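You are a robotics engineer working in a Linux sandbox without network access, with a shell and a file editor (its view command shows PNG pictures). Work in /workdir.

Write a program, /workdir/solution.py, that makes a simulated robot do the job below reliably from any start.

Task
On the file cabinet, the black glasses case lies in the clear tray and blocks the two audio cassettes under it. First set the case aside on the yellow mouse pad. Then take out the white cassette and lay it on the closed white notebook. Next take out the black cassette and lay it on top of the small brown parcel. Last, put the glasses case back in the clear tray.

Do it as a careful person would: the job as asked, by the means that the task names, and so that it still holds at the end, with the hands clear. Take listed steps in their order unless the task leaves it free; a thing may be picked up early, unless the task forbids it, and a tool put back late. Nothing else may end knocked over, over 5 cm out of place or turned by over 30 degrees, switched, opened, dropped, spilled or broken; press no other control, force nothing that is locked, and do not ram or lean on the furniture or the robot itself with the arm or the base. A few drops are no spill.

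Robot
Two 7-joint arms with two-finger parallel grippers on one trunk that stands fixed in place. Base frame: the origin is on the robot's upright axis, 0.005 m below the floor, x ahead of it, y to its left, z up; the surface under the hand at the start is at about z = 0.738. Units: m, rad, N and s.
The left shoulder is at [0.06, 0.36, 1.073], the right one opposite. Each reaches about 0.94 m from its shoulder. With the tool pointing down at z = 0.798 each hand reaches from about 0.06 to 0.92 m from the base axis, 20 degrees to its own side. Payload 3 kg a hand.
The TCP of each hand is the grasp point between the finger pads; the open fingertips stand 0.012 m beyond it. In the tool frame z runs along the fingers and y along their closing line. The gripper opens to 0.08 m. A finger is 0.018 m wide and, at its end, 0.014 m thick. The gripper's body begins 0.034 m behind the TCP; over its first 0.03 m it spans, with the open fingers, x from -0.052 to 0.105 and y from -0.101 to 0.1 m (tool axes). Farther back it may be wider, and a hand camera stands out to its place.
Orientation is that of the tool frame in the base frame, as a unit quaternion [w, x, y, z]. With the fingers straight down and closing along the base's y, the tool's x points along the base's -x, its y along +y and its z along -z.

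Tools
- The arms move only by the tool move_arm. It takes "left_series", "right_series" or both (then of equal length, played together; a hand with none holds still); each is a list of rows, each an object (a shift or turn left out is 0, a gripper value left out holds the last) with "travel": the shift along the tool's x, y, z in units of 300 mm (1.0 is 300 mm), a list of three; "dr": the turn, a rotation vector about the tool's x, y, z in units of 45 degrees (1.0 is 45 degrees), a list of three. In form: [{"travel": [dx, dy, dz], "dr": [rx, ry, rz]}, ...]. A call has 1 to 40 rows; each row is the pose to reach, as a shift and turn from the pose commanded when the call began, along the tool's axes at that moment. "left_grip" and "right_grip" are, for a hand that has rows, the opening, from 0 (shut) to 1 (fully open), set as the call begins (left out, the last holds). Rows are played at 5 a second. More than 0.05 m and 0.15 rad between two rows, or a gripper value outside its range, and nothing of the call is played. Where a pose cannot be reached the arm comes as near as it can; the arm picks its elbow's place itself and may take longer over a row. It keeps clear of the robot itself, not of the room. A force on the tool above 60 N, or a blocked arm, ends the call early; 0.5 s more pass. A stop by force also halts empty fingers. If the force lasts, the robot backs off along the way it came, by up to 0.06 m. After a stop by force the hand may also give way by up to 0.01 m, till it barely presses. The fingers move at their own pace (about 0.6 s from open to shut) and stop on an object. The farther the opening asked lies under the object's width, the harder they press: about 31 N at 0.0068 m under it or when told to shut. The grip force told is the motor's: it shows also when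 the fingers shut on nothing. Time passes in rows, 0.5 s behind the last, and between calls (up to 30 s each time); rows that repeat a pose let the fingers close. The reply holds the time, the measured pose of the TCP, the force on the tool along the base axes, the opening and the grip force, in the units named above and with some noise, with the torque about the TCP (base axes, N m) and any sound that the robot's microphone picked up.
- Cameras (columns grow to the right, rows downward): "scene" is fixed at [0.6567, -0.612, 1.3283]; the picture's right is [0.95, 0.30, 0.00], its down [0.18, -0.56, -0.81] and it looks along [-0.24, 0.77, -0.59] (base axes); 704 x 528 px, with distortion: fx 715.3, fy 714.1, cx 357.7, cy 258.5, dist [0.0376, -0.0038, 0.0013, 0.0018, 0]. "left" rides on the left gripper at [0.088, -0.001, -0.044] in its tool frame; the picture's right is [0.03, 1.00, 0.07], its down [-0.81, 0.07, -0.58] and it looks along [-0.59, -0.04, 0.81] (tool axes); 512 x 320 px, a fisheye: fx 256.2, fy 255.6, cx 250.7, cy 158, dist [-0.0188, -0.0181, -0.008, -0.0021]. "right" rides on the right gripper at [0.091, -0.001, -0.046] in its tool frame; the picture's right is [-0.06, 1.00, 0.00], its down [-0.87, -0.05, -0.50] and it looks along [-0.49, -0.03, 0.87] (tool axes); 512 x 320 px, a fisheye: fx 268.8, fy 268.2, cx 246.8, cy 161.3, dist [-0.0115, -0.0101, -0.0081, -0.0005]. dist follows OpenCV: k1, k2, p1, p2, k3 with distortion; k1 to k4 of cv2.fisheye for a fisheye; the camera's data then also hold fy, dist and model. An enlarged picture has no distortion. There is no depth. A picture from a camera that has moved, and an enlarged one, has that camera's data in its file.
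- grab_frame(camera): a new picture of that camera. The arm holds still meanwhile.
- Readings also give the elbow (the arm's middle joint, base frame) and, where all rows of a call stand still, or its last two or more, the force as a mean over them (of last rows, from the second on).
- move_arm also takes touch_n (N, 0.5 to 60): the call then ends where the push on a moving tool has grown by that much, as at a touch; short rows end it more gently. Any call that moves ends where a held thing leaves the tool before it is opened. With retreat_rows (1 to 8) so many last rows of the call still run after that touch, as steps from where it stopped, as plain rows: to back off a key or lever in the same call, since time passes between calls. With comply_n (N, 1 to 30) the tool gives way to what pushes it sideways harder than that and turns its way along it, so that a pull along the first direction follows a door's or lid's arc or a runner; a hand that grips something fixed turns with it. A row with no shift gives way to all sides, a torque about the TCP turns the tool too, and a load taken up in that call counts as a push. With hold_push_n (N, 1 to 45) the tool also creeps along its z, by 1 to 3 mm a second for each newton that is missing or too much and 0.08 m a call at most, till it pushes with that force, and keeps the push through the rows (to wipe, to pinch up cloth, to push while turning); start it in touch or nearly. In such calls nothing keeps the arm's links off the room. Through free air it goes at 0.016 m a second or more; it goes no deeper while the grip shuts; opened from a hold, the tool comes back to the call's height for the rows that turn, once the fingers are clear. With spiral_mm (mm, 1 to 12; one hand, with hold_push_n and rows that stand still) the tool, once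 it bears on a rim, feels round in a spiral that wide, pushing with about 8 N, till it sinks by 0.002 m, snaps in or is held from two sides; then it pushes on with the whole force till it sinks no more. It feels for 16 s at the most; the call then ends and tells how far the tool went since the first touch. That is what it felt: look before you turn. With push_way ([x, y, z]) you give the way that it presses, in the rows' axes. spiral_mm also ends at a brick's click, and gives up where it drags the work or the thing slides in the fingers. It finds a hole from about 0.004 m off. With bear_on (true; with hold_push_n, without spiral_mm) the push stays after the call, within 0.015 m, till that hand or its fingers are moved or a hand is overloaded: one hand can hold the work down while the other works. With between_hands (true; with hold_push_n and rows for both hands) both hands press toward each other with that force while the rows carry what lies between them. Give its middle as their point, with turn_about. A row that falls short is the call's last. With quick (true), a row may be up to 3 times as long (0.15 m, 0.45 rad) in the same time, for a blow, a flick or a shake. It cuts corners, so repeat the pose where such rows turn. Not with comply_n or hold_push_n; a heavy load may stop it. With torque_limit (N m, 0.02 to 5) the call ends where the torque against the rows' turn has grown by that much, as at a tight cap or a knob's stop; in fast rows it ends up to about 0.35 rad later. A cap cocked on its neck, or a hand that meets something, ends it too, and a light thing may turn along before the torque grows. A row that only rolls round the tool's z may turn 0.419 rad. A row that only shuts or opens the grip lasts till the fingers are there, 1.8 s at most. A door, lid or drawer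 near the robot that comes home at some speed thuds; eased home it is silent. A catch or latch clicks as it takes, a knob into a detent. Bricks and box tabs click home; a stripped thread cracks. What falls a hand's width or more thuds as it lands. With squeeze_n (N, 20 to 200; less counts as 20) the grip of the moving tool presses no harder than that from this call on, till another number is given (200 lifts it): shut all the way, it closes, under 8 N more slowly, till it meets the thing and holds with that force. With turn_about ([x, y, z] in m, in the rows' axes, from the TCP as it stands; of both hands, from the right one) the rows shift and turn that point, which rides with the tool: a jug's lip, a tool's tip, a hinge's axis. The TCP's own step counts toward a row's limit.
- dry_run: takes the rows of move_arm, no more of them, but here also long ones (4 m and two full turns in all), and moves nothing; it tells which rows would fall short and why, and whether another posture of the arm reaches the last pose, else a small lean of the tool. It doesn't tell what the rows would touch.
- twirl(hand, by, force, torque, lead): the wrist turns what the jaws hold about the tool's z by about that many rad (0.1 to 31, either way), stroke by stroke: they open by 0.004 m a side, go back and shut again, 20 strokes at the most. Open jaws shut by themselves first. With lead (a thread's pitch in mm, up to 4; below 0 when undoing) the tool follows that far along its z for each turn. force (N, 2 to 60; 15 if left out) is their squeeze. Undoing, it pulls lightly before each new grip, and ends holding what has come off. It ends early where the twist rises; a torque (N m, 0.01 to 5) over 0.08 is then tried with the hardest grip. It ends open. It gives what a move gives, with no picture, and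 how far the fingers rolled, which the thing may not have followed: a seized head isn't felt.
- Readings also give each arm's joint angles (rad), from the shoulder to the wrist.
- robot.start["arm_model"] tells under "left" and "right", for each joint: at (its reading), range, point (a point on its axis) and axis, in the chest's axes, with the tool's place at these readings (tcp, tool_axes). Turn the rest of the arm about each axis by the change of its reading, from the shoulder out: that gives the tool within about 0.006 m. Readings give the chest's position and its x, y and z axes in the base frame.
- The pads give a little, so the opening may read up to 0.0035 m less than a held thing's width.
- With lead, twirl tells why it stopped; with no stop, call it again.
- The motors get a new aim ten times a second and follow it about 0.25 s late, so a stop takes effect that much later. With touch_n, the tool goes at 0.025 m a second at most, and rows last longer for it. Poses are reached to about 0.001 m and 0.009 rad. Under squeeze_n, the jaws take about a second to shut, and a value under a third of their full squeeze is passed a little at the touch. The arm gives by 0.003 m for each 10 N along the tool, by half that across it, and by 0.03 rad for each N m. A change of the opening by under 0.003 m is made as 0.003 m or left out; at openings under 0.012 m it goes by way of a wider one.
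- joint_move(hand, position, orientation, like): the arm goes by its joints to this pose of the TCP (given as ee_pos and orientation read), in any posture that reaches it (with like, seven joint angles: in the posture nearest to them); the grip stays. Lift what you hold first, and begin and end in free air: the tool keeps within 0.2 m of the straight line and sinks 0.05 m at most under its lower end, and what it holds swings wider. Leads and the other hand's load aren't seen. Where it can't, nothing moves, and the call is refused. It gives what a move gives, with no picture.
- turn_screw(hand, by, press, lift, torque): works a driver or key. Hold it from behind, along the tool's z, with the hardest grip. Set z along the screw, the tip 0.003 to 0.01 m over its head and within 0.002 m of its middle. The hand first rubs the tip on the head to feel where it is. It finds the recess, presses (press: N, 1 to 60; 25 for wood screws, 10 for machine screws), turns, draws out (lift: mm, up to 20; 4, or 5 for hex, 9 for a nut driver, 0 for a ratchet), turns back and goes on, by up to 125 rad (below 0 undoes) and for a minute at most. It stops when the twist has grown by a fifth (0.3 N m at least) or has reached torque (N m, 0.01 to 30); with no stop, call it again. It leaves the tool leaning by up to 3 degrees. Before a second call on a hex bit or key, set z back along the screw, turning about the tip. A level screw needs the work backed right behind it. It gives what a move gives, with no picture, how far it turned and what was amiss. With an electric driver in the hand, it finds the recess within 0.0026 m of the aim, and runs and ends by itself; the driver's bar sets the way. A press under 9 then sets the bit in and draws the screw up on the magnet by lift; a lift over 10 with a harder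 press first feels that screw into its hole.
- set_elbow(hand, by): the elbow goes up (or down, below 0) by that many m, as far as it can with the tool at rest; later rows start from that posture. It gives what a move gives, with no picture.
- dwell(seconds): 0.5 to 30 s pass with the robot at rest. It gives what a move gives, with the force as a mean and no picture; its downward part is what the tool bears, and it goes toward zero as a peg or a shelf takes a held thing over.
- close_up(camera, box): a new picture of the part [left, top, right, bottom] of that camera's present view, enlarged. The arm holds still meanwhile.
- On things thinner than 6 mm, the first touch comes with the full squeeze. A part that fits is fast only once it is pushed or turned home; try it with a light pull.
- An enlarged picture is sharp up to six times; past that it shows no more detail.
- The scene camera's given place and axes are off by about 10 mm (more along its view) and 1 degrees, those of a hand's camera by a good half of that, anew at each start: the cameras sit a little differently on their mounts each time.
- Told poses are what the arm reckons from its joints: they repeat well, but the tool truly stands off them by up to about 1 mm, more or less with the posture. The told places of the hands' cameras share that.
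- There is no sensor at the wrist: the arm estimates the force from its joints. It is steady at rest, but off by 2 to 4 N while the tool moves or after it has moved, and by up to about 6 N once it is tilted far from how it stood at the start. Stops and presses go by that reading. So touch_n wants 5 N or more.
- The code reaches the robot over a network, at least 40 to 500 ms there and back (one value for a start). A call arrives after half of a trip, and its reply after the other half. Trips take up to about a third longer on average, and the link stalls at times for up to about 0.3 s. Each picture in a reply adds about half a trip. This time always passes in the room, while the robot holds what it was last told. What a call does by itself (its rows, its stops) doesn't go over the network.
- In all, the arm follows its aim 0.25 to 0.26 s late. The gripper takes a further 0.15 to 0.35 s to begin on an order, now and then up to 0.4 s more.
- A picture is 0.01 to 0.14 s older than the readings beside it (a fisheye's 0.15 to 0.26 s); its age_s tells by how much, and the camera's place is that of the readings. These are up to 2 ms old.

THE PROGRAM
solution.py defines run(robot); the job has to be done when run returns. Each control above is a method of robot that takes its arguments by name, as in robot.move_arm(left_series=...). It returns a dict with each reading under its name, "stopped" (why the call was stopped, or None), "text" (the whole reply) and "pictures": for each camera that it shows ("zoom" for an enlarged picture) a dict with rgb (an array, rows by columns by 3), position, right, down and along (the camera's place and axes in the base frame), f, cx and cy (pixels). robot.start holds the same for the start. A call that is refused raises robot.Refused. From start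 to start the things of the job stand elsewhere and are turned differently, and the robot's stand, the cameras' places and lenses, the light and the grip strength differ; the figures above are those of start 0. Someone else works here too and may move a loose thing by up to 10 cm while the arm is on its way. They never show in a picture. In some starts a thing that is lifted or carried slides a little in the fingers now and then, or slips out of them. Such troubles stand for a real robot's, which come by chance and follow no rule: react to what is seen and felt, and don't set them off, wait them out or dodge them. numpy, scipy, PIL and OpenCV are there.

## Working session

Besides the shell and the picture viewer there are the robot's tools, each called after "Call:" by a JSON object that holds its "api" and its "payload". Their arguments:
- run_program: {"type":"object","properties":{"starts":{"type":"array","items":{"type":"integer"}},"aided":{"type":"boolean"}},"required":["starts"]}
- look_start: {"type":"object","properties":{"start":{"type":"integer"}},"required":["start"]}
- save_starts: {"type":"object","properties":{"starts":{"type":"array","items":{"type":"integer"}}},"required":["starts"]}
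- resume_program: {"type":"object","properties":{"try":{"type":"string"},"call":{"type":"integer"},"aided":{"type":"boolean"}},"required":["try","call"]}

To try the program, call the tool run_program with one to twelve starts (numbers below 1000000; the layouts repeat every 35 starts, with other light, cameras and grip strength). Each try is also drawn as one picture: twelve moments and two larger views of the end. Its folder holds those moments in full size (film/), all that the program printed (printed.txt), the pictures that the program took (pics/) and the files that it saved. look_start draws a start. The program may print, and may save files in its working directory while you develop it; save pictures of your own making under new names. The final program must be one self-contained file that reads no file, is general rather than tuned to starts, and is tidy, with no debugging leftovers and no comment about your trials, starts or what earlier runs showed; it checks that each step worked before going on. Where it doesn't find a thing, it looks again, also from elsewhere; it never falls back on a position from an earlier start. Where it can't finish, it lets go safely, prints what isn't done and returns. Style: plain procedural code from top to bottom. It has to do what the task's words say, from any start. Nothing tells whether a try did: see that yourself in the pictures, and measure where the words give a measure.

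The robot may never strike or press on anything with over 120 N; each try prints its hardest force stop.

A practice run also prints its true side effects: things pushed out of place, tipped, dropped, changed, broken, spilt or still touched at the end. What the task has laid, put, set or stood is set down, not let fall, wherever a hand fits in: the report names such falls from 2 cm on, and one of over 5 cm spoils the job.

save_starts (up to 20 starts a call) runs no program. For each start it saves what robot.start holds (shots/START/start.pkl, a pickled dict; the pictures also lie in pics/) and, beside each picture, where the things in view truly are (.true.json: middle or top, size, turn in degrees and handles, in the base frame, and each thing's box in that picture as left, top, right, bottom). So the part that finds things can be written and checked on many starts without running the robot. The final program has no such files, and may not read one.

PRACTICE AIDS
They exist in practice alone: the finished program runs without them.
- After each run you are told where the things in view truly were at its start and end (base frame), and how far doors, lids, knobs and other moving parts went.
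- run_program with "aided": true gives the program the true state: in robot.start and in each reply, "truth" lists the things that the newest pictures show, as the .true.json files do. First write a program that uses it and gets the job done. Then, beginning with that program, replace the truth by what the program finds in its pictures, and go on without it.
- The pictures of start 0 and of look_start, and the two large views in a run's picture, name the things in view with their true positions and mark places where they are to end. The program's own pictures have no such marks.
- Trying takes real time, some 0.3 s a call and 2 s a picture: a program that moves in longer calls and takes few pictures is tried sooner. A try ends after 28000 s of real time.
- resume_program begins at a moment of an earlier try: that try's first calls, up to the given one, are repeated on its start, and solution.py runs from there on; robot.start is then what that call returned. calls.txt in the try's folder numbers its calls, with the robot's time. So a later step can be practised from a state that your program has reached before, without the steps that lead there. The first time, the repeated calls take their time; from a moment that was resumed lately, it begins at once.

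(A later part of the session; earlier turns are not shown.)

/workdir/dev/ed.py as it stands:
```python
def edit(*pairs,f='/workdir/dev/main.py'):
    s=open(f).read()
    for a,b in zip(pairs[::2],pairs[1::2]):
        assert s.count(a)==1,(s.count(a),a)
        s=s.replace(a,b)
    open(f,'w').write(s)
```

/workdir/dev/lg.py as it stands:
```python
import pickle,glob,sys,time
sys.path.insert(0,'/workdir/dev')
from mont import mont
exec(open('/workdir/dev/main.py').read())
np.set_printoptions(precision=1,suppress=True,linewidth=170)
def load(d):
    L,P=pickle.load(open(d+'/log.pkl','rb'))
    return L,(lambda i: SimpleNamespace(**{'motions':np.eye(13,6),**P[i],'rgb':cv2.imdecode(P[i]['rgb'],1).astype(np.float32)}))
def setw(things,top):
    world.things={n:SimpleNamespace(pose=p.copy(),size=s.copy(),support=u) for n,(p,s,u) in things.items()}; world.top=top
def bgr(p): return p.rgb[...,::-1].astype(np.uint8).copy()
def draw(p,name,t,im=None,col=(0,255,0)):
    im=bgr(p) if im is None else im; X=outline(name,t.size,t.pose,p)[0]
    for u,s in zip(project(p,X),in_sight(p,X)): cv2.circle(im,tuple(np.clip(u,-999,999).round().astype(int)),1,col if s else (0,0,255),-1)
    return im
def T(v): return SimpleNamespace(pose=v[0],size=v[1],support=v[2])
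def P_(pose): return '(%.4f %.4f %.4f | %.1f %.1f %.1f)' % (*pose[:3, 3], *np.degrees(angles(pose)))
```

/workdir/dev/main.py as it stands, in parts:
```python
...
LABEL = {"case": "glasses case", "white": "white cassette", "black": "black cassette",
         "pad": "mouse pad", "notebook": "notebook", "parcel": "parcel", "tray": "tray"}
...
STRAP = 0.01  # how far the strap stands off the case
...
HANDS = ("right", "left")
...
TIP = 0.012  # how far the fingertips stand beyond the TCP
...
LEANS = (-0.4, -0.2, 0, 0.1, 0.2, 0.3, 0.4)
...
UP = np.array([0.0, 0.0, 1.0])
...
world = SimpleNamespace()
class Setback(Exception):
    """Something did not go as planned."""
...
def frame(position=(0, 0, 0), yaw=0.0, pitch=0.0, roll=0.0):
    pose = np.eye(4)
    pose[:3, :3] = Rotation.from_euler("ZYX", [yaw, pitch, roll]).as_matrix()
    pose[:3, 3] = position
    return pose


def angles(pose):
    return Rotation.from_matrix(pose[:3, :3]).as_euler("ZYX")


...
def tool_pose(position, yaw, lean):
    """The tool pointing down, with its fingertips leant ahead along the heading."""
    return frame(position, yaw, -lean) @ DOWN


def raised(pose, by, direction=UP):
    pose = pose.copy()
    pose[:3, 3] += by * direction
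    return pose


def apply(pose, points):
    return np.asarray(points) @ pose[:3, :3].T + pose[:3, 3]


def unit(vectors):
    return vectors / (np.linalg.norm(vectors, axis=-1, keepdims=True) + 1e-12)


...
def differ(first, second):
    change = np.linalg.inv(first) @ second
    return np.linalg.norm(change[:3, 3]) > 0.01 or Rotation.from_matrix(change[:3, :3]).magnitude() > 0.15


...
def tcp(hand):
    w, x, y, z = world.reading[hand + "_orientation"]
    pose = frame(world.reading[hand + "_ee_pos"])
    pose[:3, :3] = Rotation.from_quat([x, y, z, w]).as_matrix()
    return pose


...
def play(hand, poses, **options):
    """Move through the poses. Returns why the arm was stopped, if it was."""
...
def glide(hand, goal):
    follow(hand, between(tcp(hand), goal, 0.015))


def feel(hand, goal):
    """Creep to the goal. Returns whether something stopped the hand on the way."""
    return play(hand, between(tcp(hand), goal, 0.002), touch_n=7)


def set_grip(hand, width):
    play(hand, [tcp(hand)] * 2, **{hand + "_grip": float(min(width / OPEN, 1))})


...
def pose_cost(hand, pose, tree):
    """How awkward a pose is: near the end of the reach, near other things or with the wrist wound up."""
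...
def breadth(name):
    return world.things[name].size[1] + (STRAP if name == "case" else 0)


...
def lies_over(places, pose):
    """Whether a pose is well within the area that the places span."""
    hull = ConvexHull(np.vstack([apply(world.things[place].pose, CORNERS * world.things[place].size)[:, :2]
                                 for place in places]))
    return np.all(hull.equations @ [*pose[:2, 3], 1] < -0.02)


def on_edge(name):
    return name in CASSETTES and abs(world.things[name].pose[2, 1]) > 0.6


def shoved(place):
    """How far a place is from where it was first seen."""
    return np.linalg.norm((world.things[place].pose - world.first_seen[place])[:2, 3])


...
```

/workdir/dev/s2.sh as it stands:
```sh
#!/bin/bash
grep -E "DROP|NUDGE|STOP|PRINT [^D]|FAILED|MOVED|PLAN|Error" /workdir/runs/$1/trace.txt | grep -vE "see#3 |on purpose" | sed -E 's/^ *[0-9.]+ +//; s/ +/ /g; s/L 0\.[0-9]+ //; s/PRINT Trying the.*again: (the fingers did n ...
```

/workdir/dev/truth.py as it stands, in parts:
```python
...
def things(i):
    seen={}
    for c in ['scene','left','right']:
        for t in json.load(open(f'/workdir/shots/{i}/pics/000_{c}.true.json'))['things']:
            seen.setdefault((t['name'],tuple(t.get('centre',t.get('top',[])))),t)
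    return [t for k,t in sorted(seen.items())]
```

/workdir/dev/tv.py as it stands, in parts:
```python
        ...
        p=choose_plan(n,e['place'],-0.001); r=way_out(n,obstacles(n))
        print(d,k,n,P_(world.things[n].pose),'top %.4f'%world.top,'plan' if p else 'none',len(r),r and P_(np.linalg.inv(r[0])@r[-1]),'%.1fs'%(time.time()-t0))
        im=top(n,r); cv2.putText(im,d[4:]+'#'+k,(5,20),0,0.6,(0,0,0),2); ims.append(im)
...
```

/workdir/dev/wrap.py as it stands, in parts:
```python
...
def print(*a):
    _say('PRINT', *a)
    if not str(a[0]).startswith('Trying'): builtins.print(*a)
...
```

```bash
cd /workdir; ls; ls runs 2>/dev/null | tail -20; nproc
```

```text
__pycache__
dev
pics
runs
shots
solution.py
start0
tmp
032_start81
032_start82
032_start83
032_start84
033_start73
033_start77
033_start78
033_start85
033_start86
033_start87
033_start88
033_start89
034_start106
034_start109
034_start114
034_start115
034_start116
034_start117
034_start118
034_start119
2
```

```bash
cd /workdir/dev && cat rr.py && ./s2.sh 034_start119 | head -30; python3 tv.py 034_start119:22,34 034_start114:42,55,88 034_start116:63
```

```text
from lg import *
NAMES = {'case': 'glasses case', 'pad': 'mouse pad', 'notebook': 'notebook', 'parcel': 'small parcel', 'tray': 'clear tray', 'white': 'audio cassette', 'black': 'audio cassette'}
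def err(name,pose,truth):
    Tt=[t for t in truth if t['name']==NAMES[name]]
    if not Tt: return None
    t=min(Tt,key=lambda t: np.linalg.norm(pose[:3,3]-t['centre']))
    return np.r_[(pose[:3,3]-t['centre'])@pose[:3,:3]*1000,(np.degrees(angles(pose)[0])-t['yaw']+45)%90-45].round().astype(int)
if __name__=='__main__':
  for d in sorted(glob.glob('/workdir/runs/'+sys.argv[1])):
    L,pic=load(d); s=d[-7:]
    for k,e in enumerate(L):
        if e['kind']=='recognise' and (e['name'] in sys.argv[2].split(',') or str(k) in sys.argv[2].split(',')):
            setw(e['before'],e['top']); ok=recognise(e['name'],[pic(i) for i in e['pics']],e['radius']); t=world.things[e['name']]
            s+=' | #%d %s %s L%.0f'%(k,'%.2f'%t.support if ok else 'FAIL',err(e['name'],t.pose,e['truth']),t.size[0]*1000)
    print(s)
PLAN#15 case pad right call 89 (.010 -.005 .002 | 180.0 -5.7 .0)  room .034 .044 finger .010 
DROP case call 100
see#17 case .95 (.644 .022 .745 | -127.8 -.4 8.7) MOVED .070 
PLAN#22 NONE case call 114
NUDGE 2 (.000 -.020 .000 | .0 .0 .0) 
see#25 notebook .95 (.552 .150 .731 | -36.0 .0 .0) MOVED .012 
PLAN#28 NONE case call 131
NUDGE 2 (-.000 -.020 .000 | .0 .0 .0) 
see#31 notebook .94 (.540 .163 .731 | -40.4 .0 .0) MOVED .018 
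PLAN#34 NONE case call 148
NUDGE 0 [] 
PLAN#37 case pad right call 164 (.000 -.005 .002 | 180.0 .0 .0)  room .021 .044 finger -.004 
RETRY 
PLAN#44 NONE case call 186
NUDGE 0 [] 
PLAN#47 case pad right call 202 (.030 -.005 .002 | 180.0 -11.5 .0)  room .026 .043 finger -.005 
RETRY 
PLAN#54 NONE case call 224
NUDGE 0 [] 
PLAN#57 NONE case call 240
PRINT Beginning the step again: the glasses case could not be brought to the mouse pad
PLAN#65 NONE case call 268
NUDGE 0 [] 
PLAN#68 case pad left call 284 (.030 -.005 .002 | .0 22.9 .0)  room .027 .041 finger -.004 
RETRY 
PLAN#75 NONE case call 306
NUDGE 0 [] 
PLAN#78 NONE case call 322
PRINT Stopped: the glasses case could not be brought to the mouse pad.
PRINT Not done: glasses case to the mouse pad; white cassette to the notebook; black cassette to the parcel; g
034_start119 22 case (0.6449 0.0227 0.7450 | -127.8 -0.4 8.7) top 0.7250 none 2 (0.0000 -0.0200 0.0000 | 0.0 0.0 0.0) 1.5s
034_start119 34 case (0.6100 0.0495 0.7457 | -130.7 0.5 5.7) top 0.7250 none 2 (-0.0000 -0.0200 0.0000 | 0.0 0.0 0.0) 1.6s
034_start114 42 white (0.6682 0.0470 0.7427 | -134.3 -2.6 -12.1) top 0.7281 none 8 (-0.0134 -0.0499 0.0000 | 0.0 0.0 0.0) 1.4s
034_start114 55 white (0.6562 0.0727 0.7419 | -126.7 -0.7 -14.2) top 0.7281 plan 8 (-0.0134 -0.0499 0.0000 | -0.0 0.0 0.0) 2.7s
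034_start114 88 black (0.7651 0.0274 0.7424 | -137.8 -1.0 0.4) top 0.7281 none 3 (0.0420 0.0291 0.0000 | 0.4 0.0 0.0) 0.0s
034_start116 63 black (0.6776 0.1752 0.7413 | -134.1 0.1 0.7) top 0.7368 none 8 (0.0000 0.0303 0.0000 | 28.6 0.0 0.0) 5.1s
```

View /workdir/tmp/a.png

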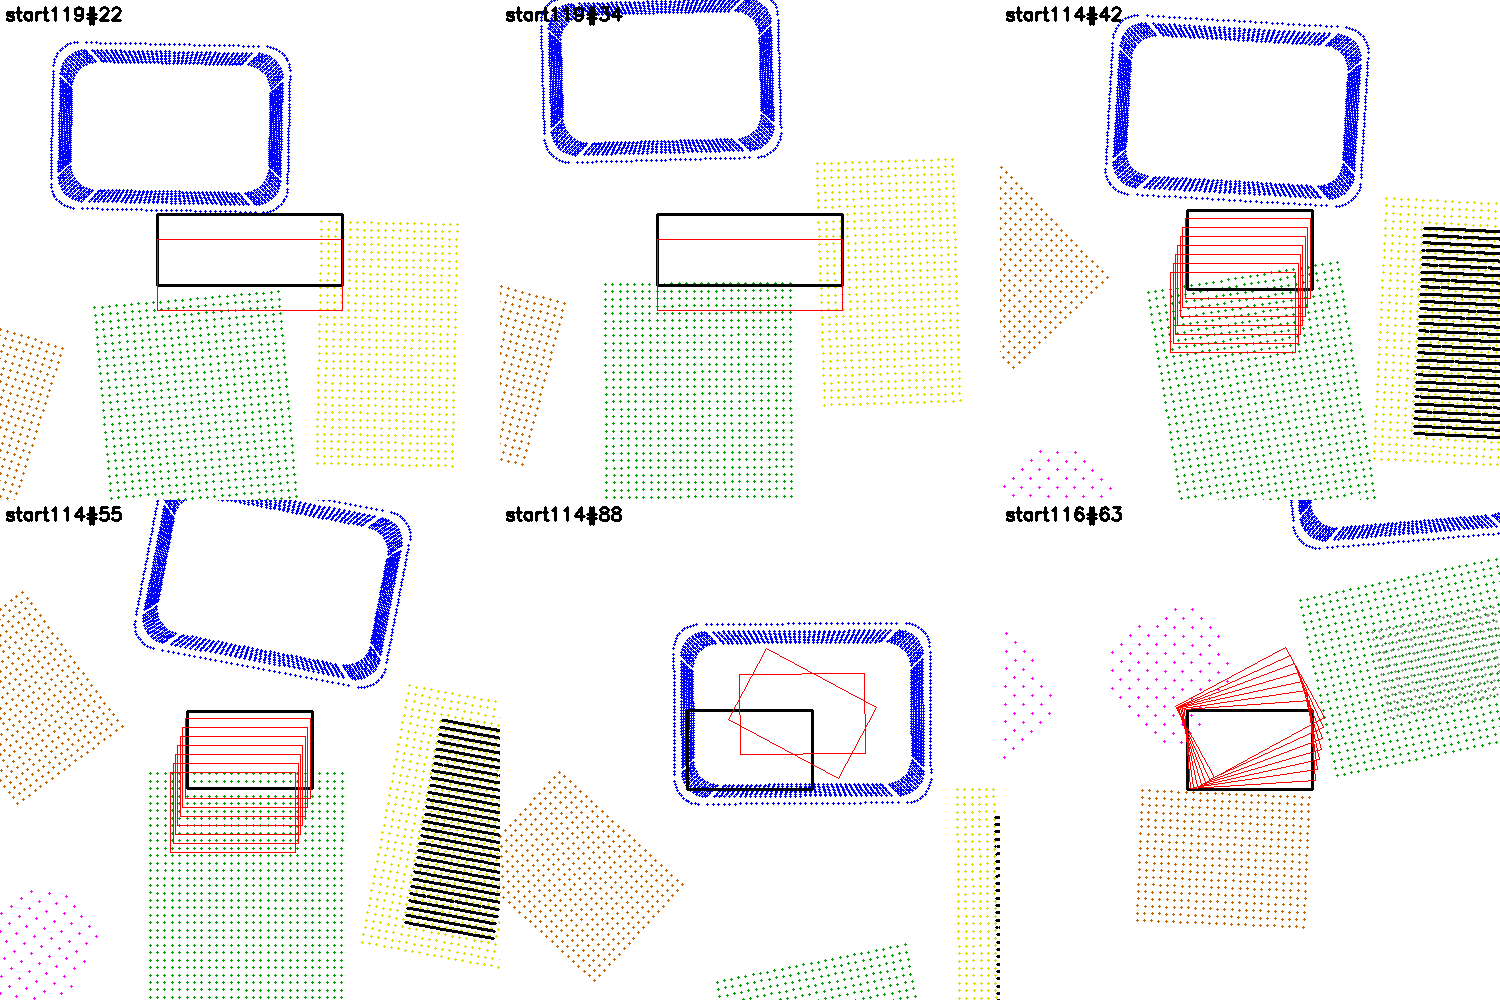

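```bash
cd /workdir/runs && for d in 0[123]*; do [ -f $d/trace.txt ] || continue; grep -n "slipped out" $d/trace.txt | while IFS=: read n rest; do echo "$d $(echo $rest | sed -E 's/.*Trying the (.*) again.*/\1/') | $(tail -n +$n $d/trace.txt | grep -m1 -E 'see#.* 0\.[0-9]+ \(' | sed -E 's/ +/ /g; s/L 0\.[0-9]+//; s/ERR.*//; s/^ *[0-9.]+ //') | $(tail -n +$n $d/trace.txt | grep -m1 PLAN | awk '{print $2,$3}') | $(grep -c 'PRINT Done' $d/trace.txt)"; done; done | cut -c1-170; ls | cut -c1-3 | uniq -c | tr '\n' ' '
```

```text
      1 002       1 003       1 004       1 005      12 006       1 007       4 008       2 009       6 010      12 011       1 012       1 013       1 014       1 015       6 016       5 017       1 018       1 019       1 020       1 021       1 022       8 023       1 024       1 025       4 026       1 027       1 028       1 029       1 030       1 031       8 032       8 033       8 034 
```

```bash
cd /workdir/runs && cat */trace.txt | grep "PRINT Trying" | sed -E 's/.*again: //; s/[0-9]+/N/g' | cut -c1-90 | sort | uniq -c | sort -rn | head -20
```

```text
    113 dropped on purpose
     35 the right arm fell short
     33 the fingers did not get round the white cassette
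     14 the fingers did not get round the black cassette
     11 the left arm fell short
      8 the fingers did not get round the glasses case
      8 stopped in row N (left hand): the held thing left the tool; the commanded pose is now the 
      7 stopped in row N (right hand): the held thing left the tool; the commanded pose is now the
      2 the fingers missed the edge of the white cassette
      1 the black cassette does not come down on the white cassette
```

```bash
cd /workdir/runs && for d in 0[0123]*; do [ -f $d/trace.txt ] || continue; grep -n "PRINT Trying.*held thing left" $d/trace.txt | while IFS=: read n rest; do echo "$d $(echo $rest | sed -E 's/.*Trying the ([a-z]*) .*again.*/\1/') $(head -n $n $d/trace.txt | grep PLAN | tail -1 | awk '{print $4}') | $(tail -n +$n $d/trace.txt | grep -m1 -E 'see#.* 0\.[0-9]+ \(' | sed -E 's/ +/ /g; s/L 0\.[0-9]+//; s/ERR.*//; s/^ *[0-9.]+ //') | $(tail -n +$n $d/trace.txt | grep -m1 PLAN | awk '{print $2,$3}') | $(grep -c 'PRINT Done' $d/trace.txt)"; done; done | cut -c1-170
```

```text
009_start1 white notebook | see#24 white 0.99 (0.5849 0.2219 0.7456 | 159.4 0.0 0.2)  MOVED 0.061  | PLAN#26 white | 1
011_start35 black parcel | see#34 black 0.99 (0.6498 0.1828 0.8044 | 162.6 -0.7 -0.2)  MOVED 0.038  | PLAN#36 black | 1
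011_start42 white notebook | see#24 white 0.99 (0.7448 -0.0607 0.7538 | -133.9 -0.5 -0.5)  MOVED 0.060  | PLAN#26 white | 0
011_start48 white notebook | see#24 white 0.99 (0.6574 0.0140 0.7556 | -72.6 -0.7 -0.1)  MOVED 0.061  | PLAN#26 white | 1
021_start47 black parcel | see#31 black 0.99 (0.8321 -0.0135 0.7477 | -129.6 -0.4 -0.1)  MOVED 0.077  | PLAN#34 NONE | 0
022_start47 black parcel | see#57 black 0.98 (0.7856 -0.0468 0.7485 | -130.0 -0.8 -0.8)  MOVED 0.074  | PLAN#60 NONE | 0
023_start73 white notebook | see#44 white 0.99 (0.8320 -0.0781 0.7567 | -135.9 -0.1 0.2)  MOVED 0.054  | PLAN#47 white | 1
023_start73 black parcel | see#67 black 0.82 (0.6639 0.0758 0.7634 | -146.4 -1.9 -0.6)  MOVED 0.054  | PLAN#70 black | 1
023_start79 white notebook | see#31 white 0.98 (0.6822 0.0365 0.7361 | -133.7 -0.7 3.1)  MOVED 0.067  | PLAN#34 NONE | 0
026_start79 glasses pad | see#24 case 0.91 (0.7222 -0.0292 0.7802 | -168.7 -0.8 -6.8)  MOVED 0.046  | PLAN#29 case | 0
026_start79 black parcel | see#70 black 0.98 (0.7497 0.0927 0.7375 | -153.5 -0.8 4.3)  MOVED 0.090  | PLAN#75 NONE | 0
033_start73 black parcel | see#52 black 0.94 (0.6689 0.0778 0.7612 | -143.3 -0.8 0.5)  MOVED 0.060  | PLAN#57 black | 1
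033_start87 white notebook | see#30 white 0.99 (0.6337 -0.0663 0.7538 | -139.6 6.3 -8.3)  MOVED 0.061  | PLAN#35 white | 1
034_start118 white notebook | see#57 notebook 0.94 (0.6299 0.0401 0.7429 | -59.6 0.0 0.0)   | PLAN#61 white | 1
034_start118 black parcel | see#106 black 0.99 (0.7853 0.0202 0.7436 | -51.0 -2.0 -0.1)  MOVED 0.083  | PLAN#111 black | 1
```

```bash
cd /workdir/dev && sed -n '/PLAN#42/,/PLAN#70/p' ../runs/034_start114/trace.txt | grep -vE "see#.* (pad|parcel|tray) " | sed -E 's/^ *[0-9.]+ +//; s/ +/ /g' | cut -c1-150 | head -50; echo; ./s2.sh 034_start116 | sed -n '/PLAN#63/,$p' | head -12; ./s2.sh 034_start106 | head -30
```

```text
PLAN#42 NONE white call 190
NUDGE 8 (-0.0134 -0.0499 0.0000 | 0.0 0.0 0.0) 1.2s
feel [ 0.7 -0.3 11.8] the force on th
see#43 white 0.99 (0.6558 0.0736 0.7421 | -126.9 -0.1 -14.6) L 0.100 MOVED 0.023 ERR [ 0 -2 1] yaw 0 tilt 14
see#44 notebook 1.00 (0.5616 0.1472 0.7343 | -36.8 0.0 0.0) L 0.198 MOVED 0.025 ERR [ 0 -4 0] yaw 0 tilt 0
PLAN#48 white notebook left call 207 (0.0000 0.0000 0.0101 | 180.0 -5.7 0.0) cost 3.60 0.01 room -0.005 0.021 finger 0.0011 0.2s
see#49 white 0.98 (0.6569 0.0738 0.7407 | -126.9 -0.0 -14.0) L 0.100 ERR [-1 -1 0] yaw 0 tilt 14
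feel [ 0.7 -0.7 0.7] 
feel [ 2.1 -1.3 4.8] the force on th
PRINT Trying the white cassette again: the fingers did not get round the white cassette
see#50 white 0.97 (0.6562 0.0727 0.7419 | -126.7 -0.7 -14.2) L 0.100 ERR [ 1 -1 1] yaw 0 tilt 14
see#51 notebook 1.00 (0.5615 0.1472 0.7343 | -36.8 0.0 0.0) L 0.198 ERR [ 0 -4 0] yaw 0 tilt 0
PLAN#55 NONE white call 230
NUDGE 8 (-0.0134 -0.0499 0.0000 | -0.0 0.0 0.0) 2.4s
feel [ 0.6 -0.8 11.4] the force on th
see#56 white 0.99 (0.6253 0.1120 0.7431 | -126.6 -0.2 -16.0) L 0.100 ERR [ 0 -1 1] yaw 0 tilt 15
see#57 notebook 0.99 (0.5331 0.1815 0.7343 | -36.6 0.0 0.0) L 0.198 MOVED 0.045 ERR [ 0 -3 0] yaw 0 tilt 0
PLAN#61 white notebook left call 247 (-0.0100 0.0000 0.0101 | 0.0 -5.7 0.0) cost 1.75 0.01 room 0.002 0.015 finger 0.0024 0.3s
see#62 white 0.96 (0.6262 0.1114 0.7423 | -126.7 0.2 -15.2) L 0.100 ERR [0 0 0] yaw 0 tilt 15
feel [ 1.1 -0.2 -0.1] 
feel [-0.3 -0.1 0.7] 
grip 0.0631 of 0.0640 force 33.4 call 257
carry height 0.079
see#63 notebook 0.98 (0.5327 0.1817 0.7343 | -36.7 0.0 0.0) L 0.198 ERR [ 0 -3 0] yaw 0 tilt 0
aim#64 0.99 (-0.0006 -0.0000 -0.0001 | 0.1 0.1 -0.2) w 0.0631 ERR [-1 0 1] yaw -0 tilt 0
feel [-0.1 -0.2 12.9] the force on th
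see#65 white 0.99 (0.5333 0.1813 0.7475 | -36.5 0.6 0.0) L 0.100 ERR [-1 0 1] yaw 1 tilt 0
see#66 notebook 0.99 (0.5326 0.1814 0.7343 | -36.5 0.0 0.0) L 0.198 ERR [ 0 -3 0] yaw 0 tilt 0
see#69 black 1.00 (0.7525 -0.0245 0.7432 | -137.1 -0.3 -0.2) L 0.100 ERR [ 1 -1 1] yaw -0 tilt 0
see#72 notebook 0.99 (0.5328 0.1815 0.7343 | -36.6 0.0 0.0) L 0.198 ERR [ 0 -3 0] yaw 0 tilt 0
PLAN#74 black parcel left call 299 (0.0000 0.0000 0.0095 | 180.0 0.0 0.0) cost 0.60 0.00 room 0.013 0.048 finger 0.0067 0.1s
see#75 black 0.98 (0.7535 -0.0252 0.7420 | -137.1 -0.7 0.5) L 0.100 ERR [1 0 0] yaw -0 tilt 0
feel [ 0.1 0.5 -0.3] 
feel [-0.3 -0.4 0. ] 
grip 0.0631 of 0.0640 force 33.2 call 308
carry height 0.085
DROP black call 310
PRINT Trying the black cassette again: dropped on purpose
see#76 black 0.97 (0.7917 0.1565 0.7944 | -137.1 -0.9 0.4) L 0.100 MOVED 0.025 ERR [1 0 1] yaw -0 tilt 0
see#79 notebook 0.99 (0.5327 0.1816 0.7343 | -36.6 0.0 0.0) L 0.198 ERR [ 0 -3 0] yaw 0 tilt 0
PLAN#81 black parcel left call 324 (0.0000 0.0000 0.0095 | 180.0 0.0 0.0) cost 0.09 0.00 room 0.049 0.048 finger 0.0050 0.1s
see#82 black 0.97 (0.7915 0.1563 0.7945 | -137.0 -1.0 0.3) L 0.100 ERR [1 0 1] yaw -0 tilt 0
feel [ 0.1 0.3 -0.2] 
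feel [-0. -0.8 -0.1] 
grip 0.0631 of 0.0640 force 32.7 call 333
carry height 0.085
DROP black call 335
PRINT Trying the black cassette again: dropped on purpose
see#83 black 0.97 (0.7651 0.0274 0.7424 | -137.8 -1.0 0.4) L 0.100 MOVED 0.076 ERR [0 0 0] yaw 0 tilt 0
see#86 notebook 0.99 (0.5327 0.1815 0.7343 | -36.6 0.0 0.0) L 0.198 ERR [ 0 -3 0] yaw 0 tilt 0

PLAN#63 NONE black call 273
NUDGE 8 (.000 .030 .000 | 28.6 .0 .0) 
see#64 black FAILED (.699 .154 .741 | -105.5 .1 .7) 
see#65 black .99 (.677 .175 .740 | -134.0 .4 .7) MOVED .030 
PLAN#70 NONE black call 295
NUDGE 8 (-.000 .030 .000 | 28.6 .0 .0) 
see#71 black FAILED (.699 .154 .740 | -105.4 .4 .7) 
see#72 black .99 (.677 .174 .741 | -134.1 .3 .4) MOVED .030 
PLAN#77 NONE black call 318
NUDGE 8 (.000 .030 .000 | 28.6 .0 .0) 
see#78 black FAILED (.699 .153 .741 | -105.4 .3 .4) 
see#79 black .99 (.677 .175 .741 | -134.0 .5 .1) MOVED .031 
PLAN#15 case pad left call 87 (.000 -.005 .002 | 180.0 .0 .0)  room .036 .045 finger .011 
DROP case call 98
see#17 case .90 (.615 .101 .744 | -129.1 -4.2 -5.4) MOVED .072 
PLAN#22 case pad left call 113 (.030 -.005 .002 | 180.0 -5.7 .0)  room .010 .046 finger .005 
PLAN#35 white notebook left call 169 (.000 .000 .009 | 180.0 .0 .0)  room .024 .025 finger .009 
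DROP white call 180
see#37 white .91 (.770 .085 .741 | -129.9 -.1 -.0) MOVED .097 
PLAN#42 NONE white call 194
NUDGE 3 (-.003 -.030 .000 | .4 .0 .0) 
see#47 tray .81 (.741 .119 .751 | 37.4 .0 .0) MOVED .014 
PLAN#48 white notebook left call 211 (-.030 .000 .010 | 180.0 11.5 .0)  room .013 .032 finger -.000 
RETRY 
PLAN#55 NONE white call 233
NUDGE 3 (-.005 -.016 .000 | -15.6 .0 .0) 
see#56 white FAILED (.742 .122 .738 | -141.7 .4 .2) 
see#57 white FAILED (.742 .122 .738 | -141.7 .4 .2) 
PLAN#63 white notebook left call 259 (.000 .000 .009 | 180.0 .0 .0)  room .012 .025 finger .004 
STOP short 3 (.743 .120 .810 | 37.3 -.7 1.4) (.740 .122 .789 | 37.3 -.7 -.4) [0.239, .89, .133, 1.403, -.166, 
RETRY the left arm fell short
PLAN#70 white notebook left call 278 (-.015 .000 .009 | 180.0 .0 .0)  room .010 .028 finger .003 
STOP short 3 (.756 .129 .810 | 37.3 -.8 1.6) (.752 .132 .789 | 37.2 -.7 -.5) [0.229, .923, .127, 1.344, -.164,
RETRY the left arm fell short
PLAN#77 NONE white call 297
NUDGE 3 (-.001 .000 .000 | 1.0 .0 .0) 
see#78 white FAILED (.743 .123 .740 | -141.7 .5 .5) 
PLAN#84 white notebook left call 318 (.000 .000 .009 | 180.0 .0 .0)  room .011 .025 finger .003 
RETRY 
PLAN#91 white notebook left call 341 (.010 -.000 .009 | 180.0 .0 .0)  room .009 .023 finger .003 
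STOP short 3 (.735 .117 .809 | 39.9 -.9 1.6) (.733 .121 .788 | 39.8 -1.0 -.4) [0.26, .869, .113, 1.443, -.154,
RETRY the left arm fell short
```

```bash
cd /workdir/dev && cat > nu.py <<'EOF'
import glob,re,sys
for d in sorted(sum((glob.glob('/workdir/runs/'+a) for a in sys.argv[1:]),[])):
    try: L=open(d+'/trace.txt').read().split('\n')
    except: continue
    n=0
    for i,l in enumerate(L):
        if 'NUDGE' in l and 'NUDGE 0' not in l:
            pl=[x for x in L[:i] if 'PLAN' in x][-1]; name=pl.split()[3]
            def pose(x): return [float(v) for v in x.split('(')[1].split(')')[0].replace('|','').split()]
            b=[x for x in L[:i] if re.search(r'see#\d+ %s [01]'%name,x)]
            j=next((k for k in range(i+1,len(L)) if 'PLAN' in L[k]),len(L)-1)
            a=[x for x in L[i:j] if re.search(r'see#\d+ %s [01]'%name,x)]
            mv=[x.split()[2][:4]+x.split('MOVED')[1][:6] for x in L[i:j] if 'MOVED' in x and name not in x]
            n+=1
            if n>5 or not b: continue
            pb=pose(b[-1]); pa=pose(a[0]) if a else [0]*6
            w=pose(l) if '(' in l else [0]*6
            print(d[14:].replace('_start',':'),name[:2],l.split()[2][:3],'%.0f %.0f %.0f'%(w[0]*1000,w[1]*1000,w[3]),'| %.0f %.0f > %.0f %.0f'%(*pb[4:],*pa[4:]),*mv,'NONE' if 'NONE' in L[j] else 'plan')
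EOF
python3 nu.py '02[6-9]*' '03*'
```

```text
026:70 wh tip 0 0 0 | -0 66 > -0 -0 plan
026:74 wh 8 0 -40 0 | -0 -15 > 0 1 note 0.014 plan
026:75 wh 8 150 -0 -0 | -0 -0 > -0 0 plan
026:75 bl 8 -17 -5 57 | -0 -0 > -0 -0 tray 0.010 plan
026:79 wh 8 0 -40 -0 | -3 -14 > -1 -0 plan
026:79 bl 2 0 -20 -0 | -1 4 > -0 4 NONE
026:79 bl 2 -0 -20 0 | -0 4 > -0 -1 plan
026:79 bl 8 -36 36 29 | -1 4 > 0 0 NONE
034:106 wh 3 -4 -31 0 | -0 -0 > 0 0 tray 0.014 plan
034:106 wh 3 -6 -17 -16 | 0 0 > -0 -0 plan
034:106 wh 3 -1 1 1 | 0 0 > -0 -2 plan
034:106 wh 3 -0 0 -0 | 0 0 > 0 -4 plan
034:106 wh 3 0 -1 0 | 1 0 > -0 -3 plan
034:109 wh 8 0 -52 -0 | -0 -13 > -1 -0 note 0.024 plan
034:109 bl 8 -9 15 57 | -2 -1 > -0 -3 tray 0.018 plan
034:109 bl 8 -12 20 29 | -1 -2 > 1 -1 NONE
034:109 bl 2 -0 -20 0 | 1 -1 > -1 -2 plan
034:109 bl 2 0 -20 -0 | 1 -1 > -0 -2 plan
034:114 wh 8 -13 -50 0 | -3 -12 > -0 -15 note 0.025 plan
034:114 wh 8 -13 -50 -0 | -1 -14 > -0 -16 note 0.045 plan
034:114 bl 3 42 29 0 | -1 0 > -0 -1 tray 0.037 NONE
034:115 wh 2 -0 -20 -0 | -0 4 > -0 0 note 0.014 NONE
034:115 wh 8 -85 -23 29 | -0 0 > 0 -0 parc 0.081 plan
034:116 bl 8 0 30 29 | 0 1 > 0 1 NONE
034:116 bl 8 -0 30 29 | 0 1 > 0 0 NONE
034:116 bl 8 0 30 29 | 0 0 > 0 0 NONE
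034:116 bl 8 0 30 29 | 0 0 > 0 1 NONE
034:116 bl 8 0 30 29 | 0 1 > 0 0 NONE
034:117 wh 8 -115 0 29 | -0 -0 > -0 -1 tray 0.015 plan
034:117 bl 8 85 -23 -29 | -14 -14 > 0 0 plan
034:118 wh 2 -130 0 0 | 4 47 > -0 3 NONE
034:118 wh 8 0 -40 29 | -0 3 > -0 -0 plan
034:118 bl 8 -7 7 29 | 0 0 > 0 0 plan
034:119 ca 2 0 -20 0 | -0 9 > 0 5 note 0.012 NONE
034:119 ca 2 -0 -20 0 | 0 5 > 0 6 note 0.018 NONE
```

```bash
cd /workdir/dev && python3 - <<'EOF'
from ed import edit
edit('''    options = []
    for turn, lean, shift in product((0, np.pi), LEANS, (-0.03, -0.015, 0, 0.01, 0.02, 0.03)):
        if name == "case":
            if lean > 0 and shift < 0.09 * lean:  # the camera would come down on it
                continue
            middle = (0, -STRAP / 2, 0.002)
        else:
            middle = (0, 0, TIP * np.cos(lean) + 0.007 * abs(np.sin(lean)) - 0.0025)
        grasp = frame(middle, turn) @ tool_pose([-shift, 0, 0], 0, lean)
''','''    options = []
    for cramped, turn, lean, shift in product((0, 1), (0, np.pi), LEANS, (-0.03, -0.015, 0, 0.01, 0.02, 0.03)):
        if name == "case":  # where it is cramped, take it higher up
            if lean > 0 and shift < 0.09 * lean:  # the camera would come down on it
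                continue
            middle = frame([0, -STRAP / 2, 0.002 + 0.006 * cramped])
        else:  # where it is cramped, keep the hand more upright than the cassette leans
            middle = frame([0, 0, TIP * np.cos(lean) + 0.007 * abs(np.sin(lean)) - 0.0025],
                           roll=cramped * np.clip(-lying[2, 1] / 2, -0.12, 0.12))
        grasp = middle @ frame(yaw=turn) @ tool_pose([-shift, 0, 0], 0, lean)
''',
'''+ 1000 * shift**2 + 10 * abs(shift)
''','''+ 1000 * shift**2 + 10 * abs(shift) + cramped
''',
'''    """How far the points reach into a thing from its sides."""
    half = world.things[name].size / 2
    local = np.abs(apply(np.linalg.inv(raised(lying, 0.002)), points))
''','''    """How far the points reach into a thing from its sides; the round case rides over low steps."""
    half = world.things[name].size / 2
    local = np.abs(apply(np.linalg.inv(raised(lying, 0.007 if name == "case" else 0.002)), points))
''',
'''    spot = apply(thing.pose, [0, 0, thing.size[2] / 2])
    if on_edge(name):
        spot -= (thing.size[0] / 2 + 0.035) * unit((way[-1] - way[0])[:3, 3]) + 0.012 * UP
    options = []
    for hand, quarter, lean in product(HANDS, range(4), LEANS):
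        touch = tool_pose(spot + TIP * UP, angles(way[0])[0] + quarter * np.pi / 2, lean)
''','''    spot = apply(thing.pose, [0, 0, thing.size[2] / 2]) + TIP * UP
    if on_edge(name):
        spot -= (thing.size[0] / 2 + 0.035) * unit((way[-1] - way[0])[:3, 3]) + 0.012 * UP
    options = []
    for quarter, lean, aside in product(range(4), LEANS, [0] if name == "case" or on_edge(name) else (0, -0.018, 0.018)):
        touch = tool_pose(spot + aside * thing.pose[:3, 1], angles(way[0])[0] + quarter * np.pi / 2, lean)
''',
'''        cost = abs(lean) + 10 * abs(touch[:3, 1] @ thing.pose[:3, 2]) - 30 * spread - 500 * room
        options.append((cost + max(pose_cost(hand, pose, tree) for pose in poses), hand, poses, spread))
''','''        cost = (abs(lean) + 10 * abs(touch[:3, 1] @ thing.pose[:3, 2]) + 50 * abs(aside) - 30 * spread - 500 * room
                + 5 * failures(touch))
        options += [(cost + max(pose_cost(hand, pose, tree) for pose in poses), hand, poses, spread) for hand in HANDS]
''',
'''sum(not differ(pose, failed) for failed in world.failed_grips))
''','''failures(pose))
''',
'''def grips(name,''','''def failures(pose):
    """How often a try with the tool at this pose has failed."""
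    return sum(not differ(pose, failed) for failed in world.failed_grips)


def grips(name,''',
'''    rise = np.abs(thing.pose[2, :2]) @ thing.size[:2] / 2
''','''    rise = np.abs(thing.pose[2, :2]) @ [thing.size[0], 0 if name == "case" else thing.size[1]] / 2
''',
'''        twist = (tray''','''        centred = raised(centred, np.clip((level - centred)[:3, 3] @ centred[:3, 0], -0.025, 0.025), centred[:3, 0])
        twist = (tray''',
'''        end = end if lies_over(["notebook"], end) else raised(end, -2 * rise)
''','''        if not lies_over(["notebook"], end) or shoved("notebook") + abs(shift) > 0.056:  # it may slide along
            end = raised(end, -2 * rise)
''',
'''    if on_edge(name):
        if not feel(hand, poses[0]):
            feel(hand, poses[-1])
    elif feel(hand, raised(poses[0], -0.01)) and abs(sunk := (tcp(hand) - poses[0])[2, 3]) < 0.008:
        play(''','''    feel(hand, raised(poses[0], 0 if on_edge(name) else -0.01))
    sunk = (tcp(hand) - poses[0])[2, 3]
    if abs(sunk) > 0.008:
        world.failed_grips.append(poses[0])
        raise Setback(f"the fingertips did not get at the {LABEL[name]}")
    if on_edge(name):
        feel(hand, poses[-1])
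    else:
        play(''',
'''    glide(hand, raised(pose, 0.04, normal))
    feel(hand, raised(pose, 0.005, normal))
    set_grip(hand, breadth(name) + 0.003)  # the tray's walls slope inward
    feel(hand, pose)
''','''    glide(hand, raised(pose, 0.07, normal))
    feel(hand, raised(pose, 0.005, normal))
    if not differ(tcp(hand), raised(pose, 0.01, normal)):
        set_grip(hand, breadth(name) + 0.003)  # the tray's walls slope inward
        feel(hand, pose)
''')
EOF
sed -i 's/ #.*geomspace//' /dev/null; python3 - <<'EOF'
import numpy as np; print(np.geomspace(0.008,0.15,12).round(3))
EOF
sed -i "s/'plan' if p else 'none'/P_(p.grasp@DOWN) if p else 'none'/" tv.py; python3 tv.py 034_start119:22,28,34 034_start114:42,48,88 034_start116:63 034_start106:42 034_start109:$(grep -m1 "NONE white" ../runs/034_start109/trace.txt | sed -E 's/.*PLAN#([0-9]+).*/\1/')
```

```text
[0.008 0.01  0.014 0.018 0.023 0.03  0.04  0.052 0.067 0.088 0.115 0.15 ]
034_start119 22 case (0.6449 0.0227 0.7450 | -127.8 -0.4 8.7) top 0.7250 none 8 (0.0517 -0.0000 0.0000 | 0.0 0.0 0.0) 4.8s
034_start119 28 case (0.6266 0.0360 0.7457 | -129.2 0.4 5.4) top 0.7250 (0.0000 -0.0050 0.0080 | 180.0 0.0 0.0) 8 (0.0293 0.0078 0.0000 | 0.0 0.0 0.0) 5.0s
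034_start119 34 case (0.6100 0.0495 0.7457 | -130.7 0.5 5.7) top 0.7250 (0.0000 -0.0050 0.0080 | 180.0 0.0 0.0) 8 (0.0517 0.0000 0.0000 | 0.0 0.0 0.0) 13.8s
034_start114 42 white (0.6682 0.0470 0.7427 | -134.3 -2.6 -12.1) top 0.7281 none 8 (-0.0134 -0.0499 0.0000 | 0.0 0.0 0.0) 2.9s
034_start114 48 white (0.6558 0.0736 0.7421 | -126.9 -0.1 -14.6) top 0.7281 (-0.0150 0.0000 0.0095 | 180.0 0.0 -6.9) 8 (-0.0134 -0.0499 0.0000 | 0.0 0.0 0.0) 5.4s
034_start114 88 black (0.7651 0.0274 0.7424 | -137.8 -1.0 0.4) top 0.7281 none 3 (0.0170 0.0289 0.0000 | 0.4 0.0 0.0) 0.1s
034_start116 63 black (0.6776 0.1752 0.7413 | -134.1 0.1 0.7) top 0.7368 none 8 (0.0000 0.0303 0.0000 | 28.6 0.0 0.0) 9.6s
034_start106 42 white (0.7701 0.0852 0.7416 | -129.9 -0.1 -0.0) top 0.7284 none 3 (0.0002 -0.0308 0.0000 | 0.4 0.0 0.0) 0.1s
034_start109 44 white (0.6653 -0.0923 0.7352 | -149.9 -0.3 -13.1) top 0.7231 none 8 (0.0000 -0.0517 0.0000 | -0.0 0.0 0.0) 2.7ssed: couldn't edit /dev/null: not a regular file
```

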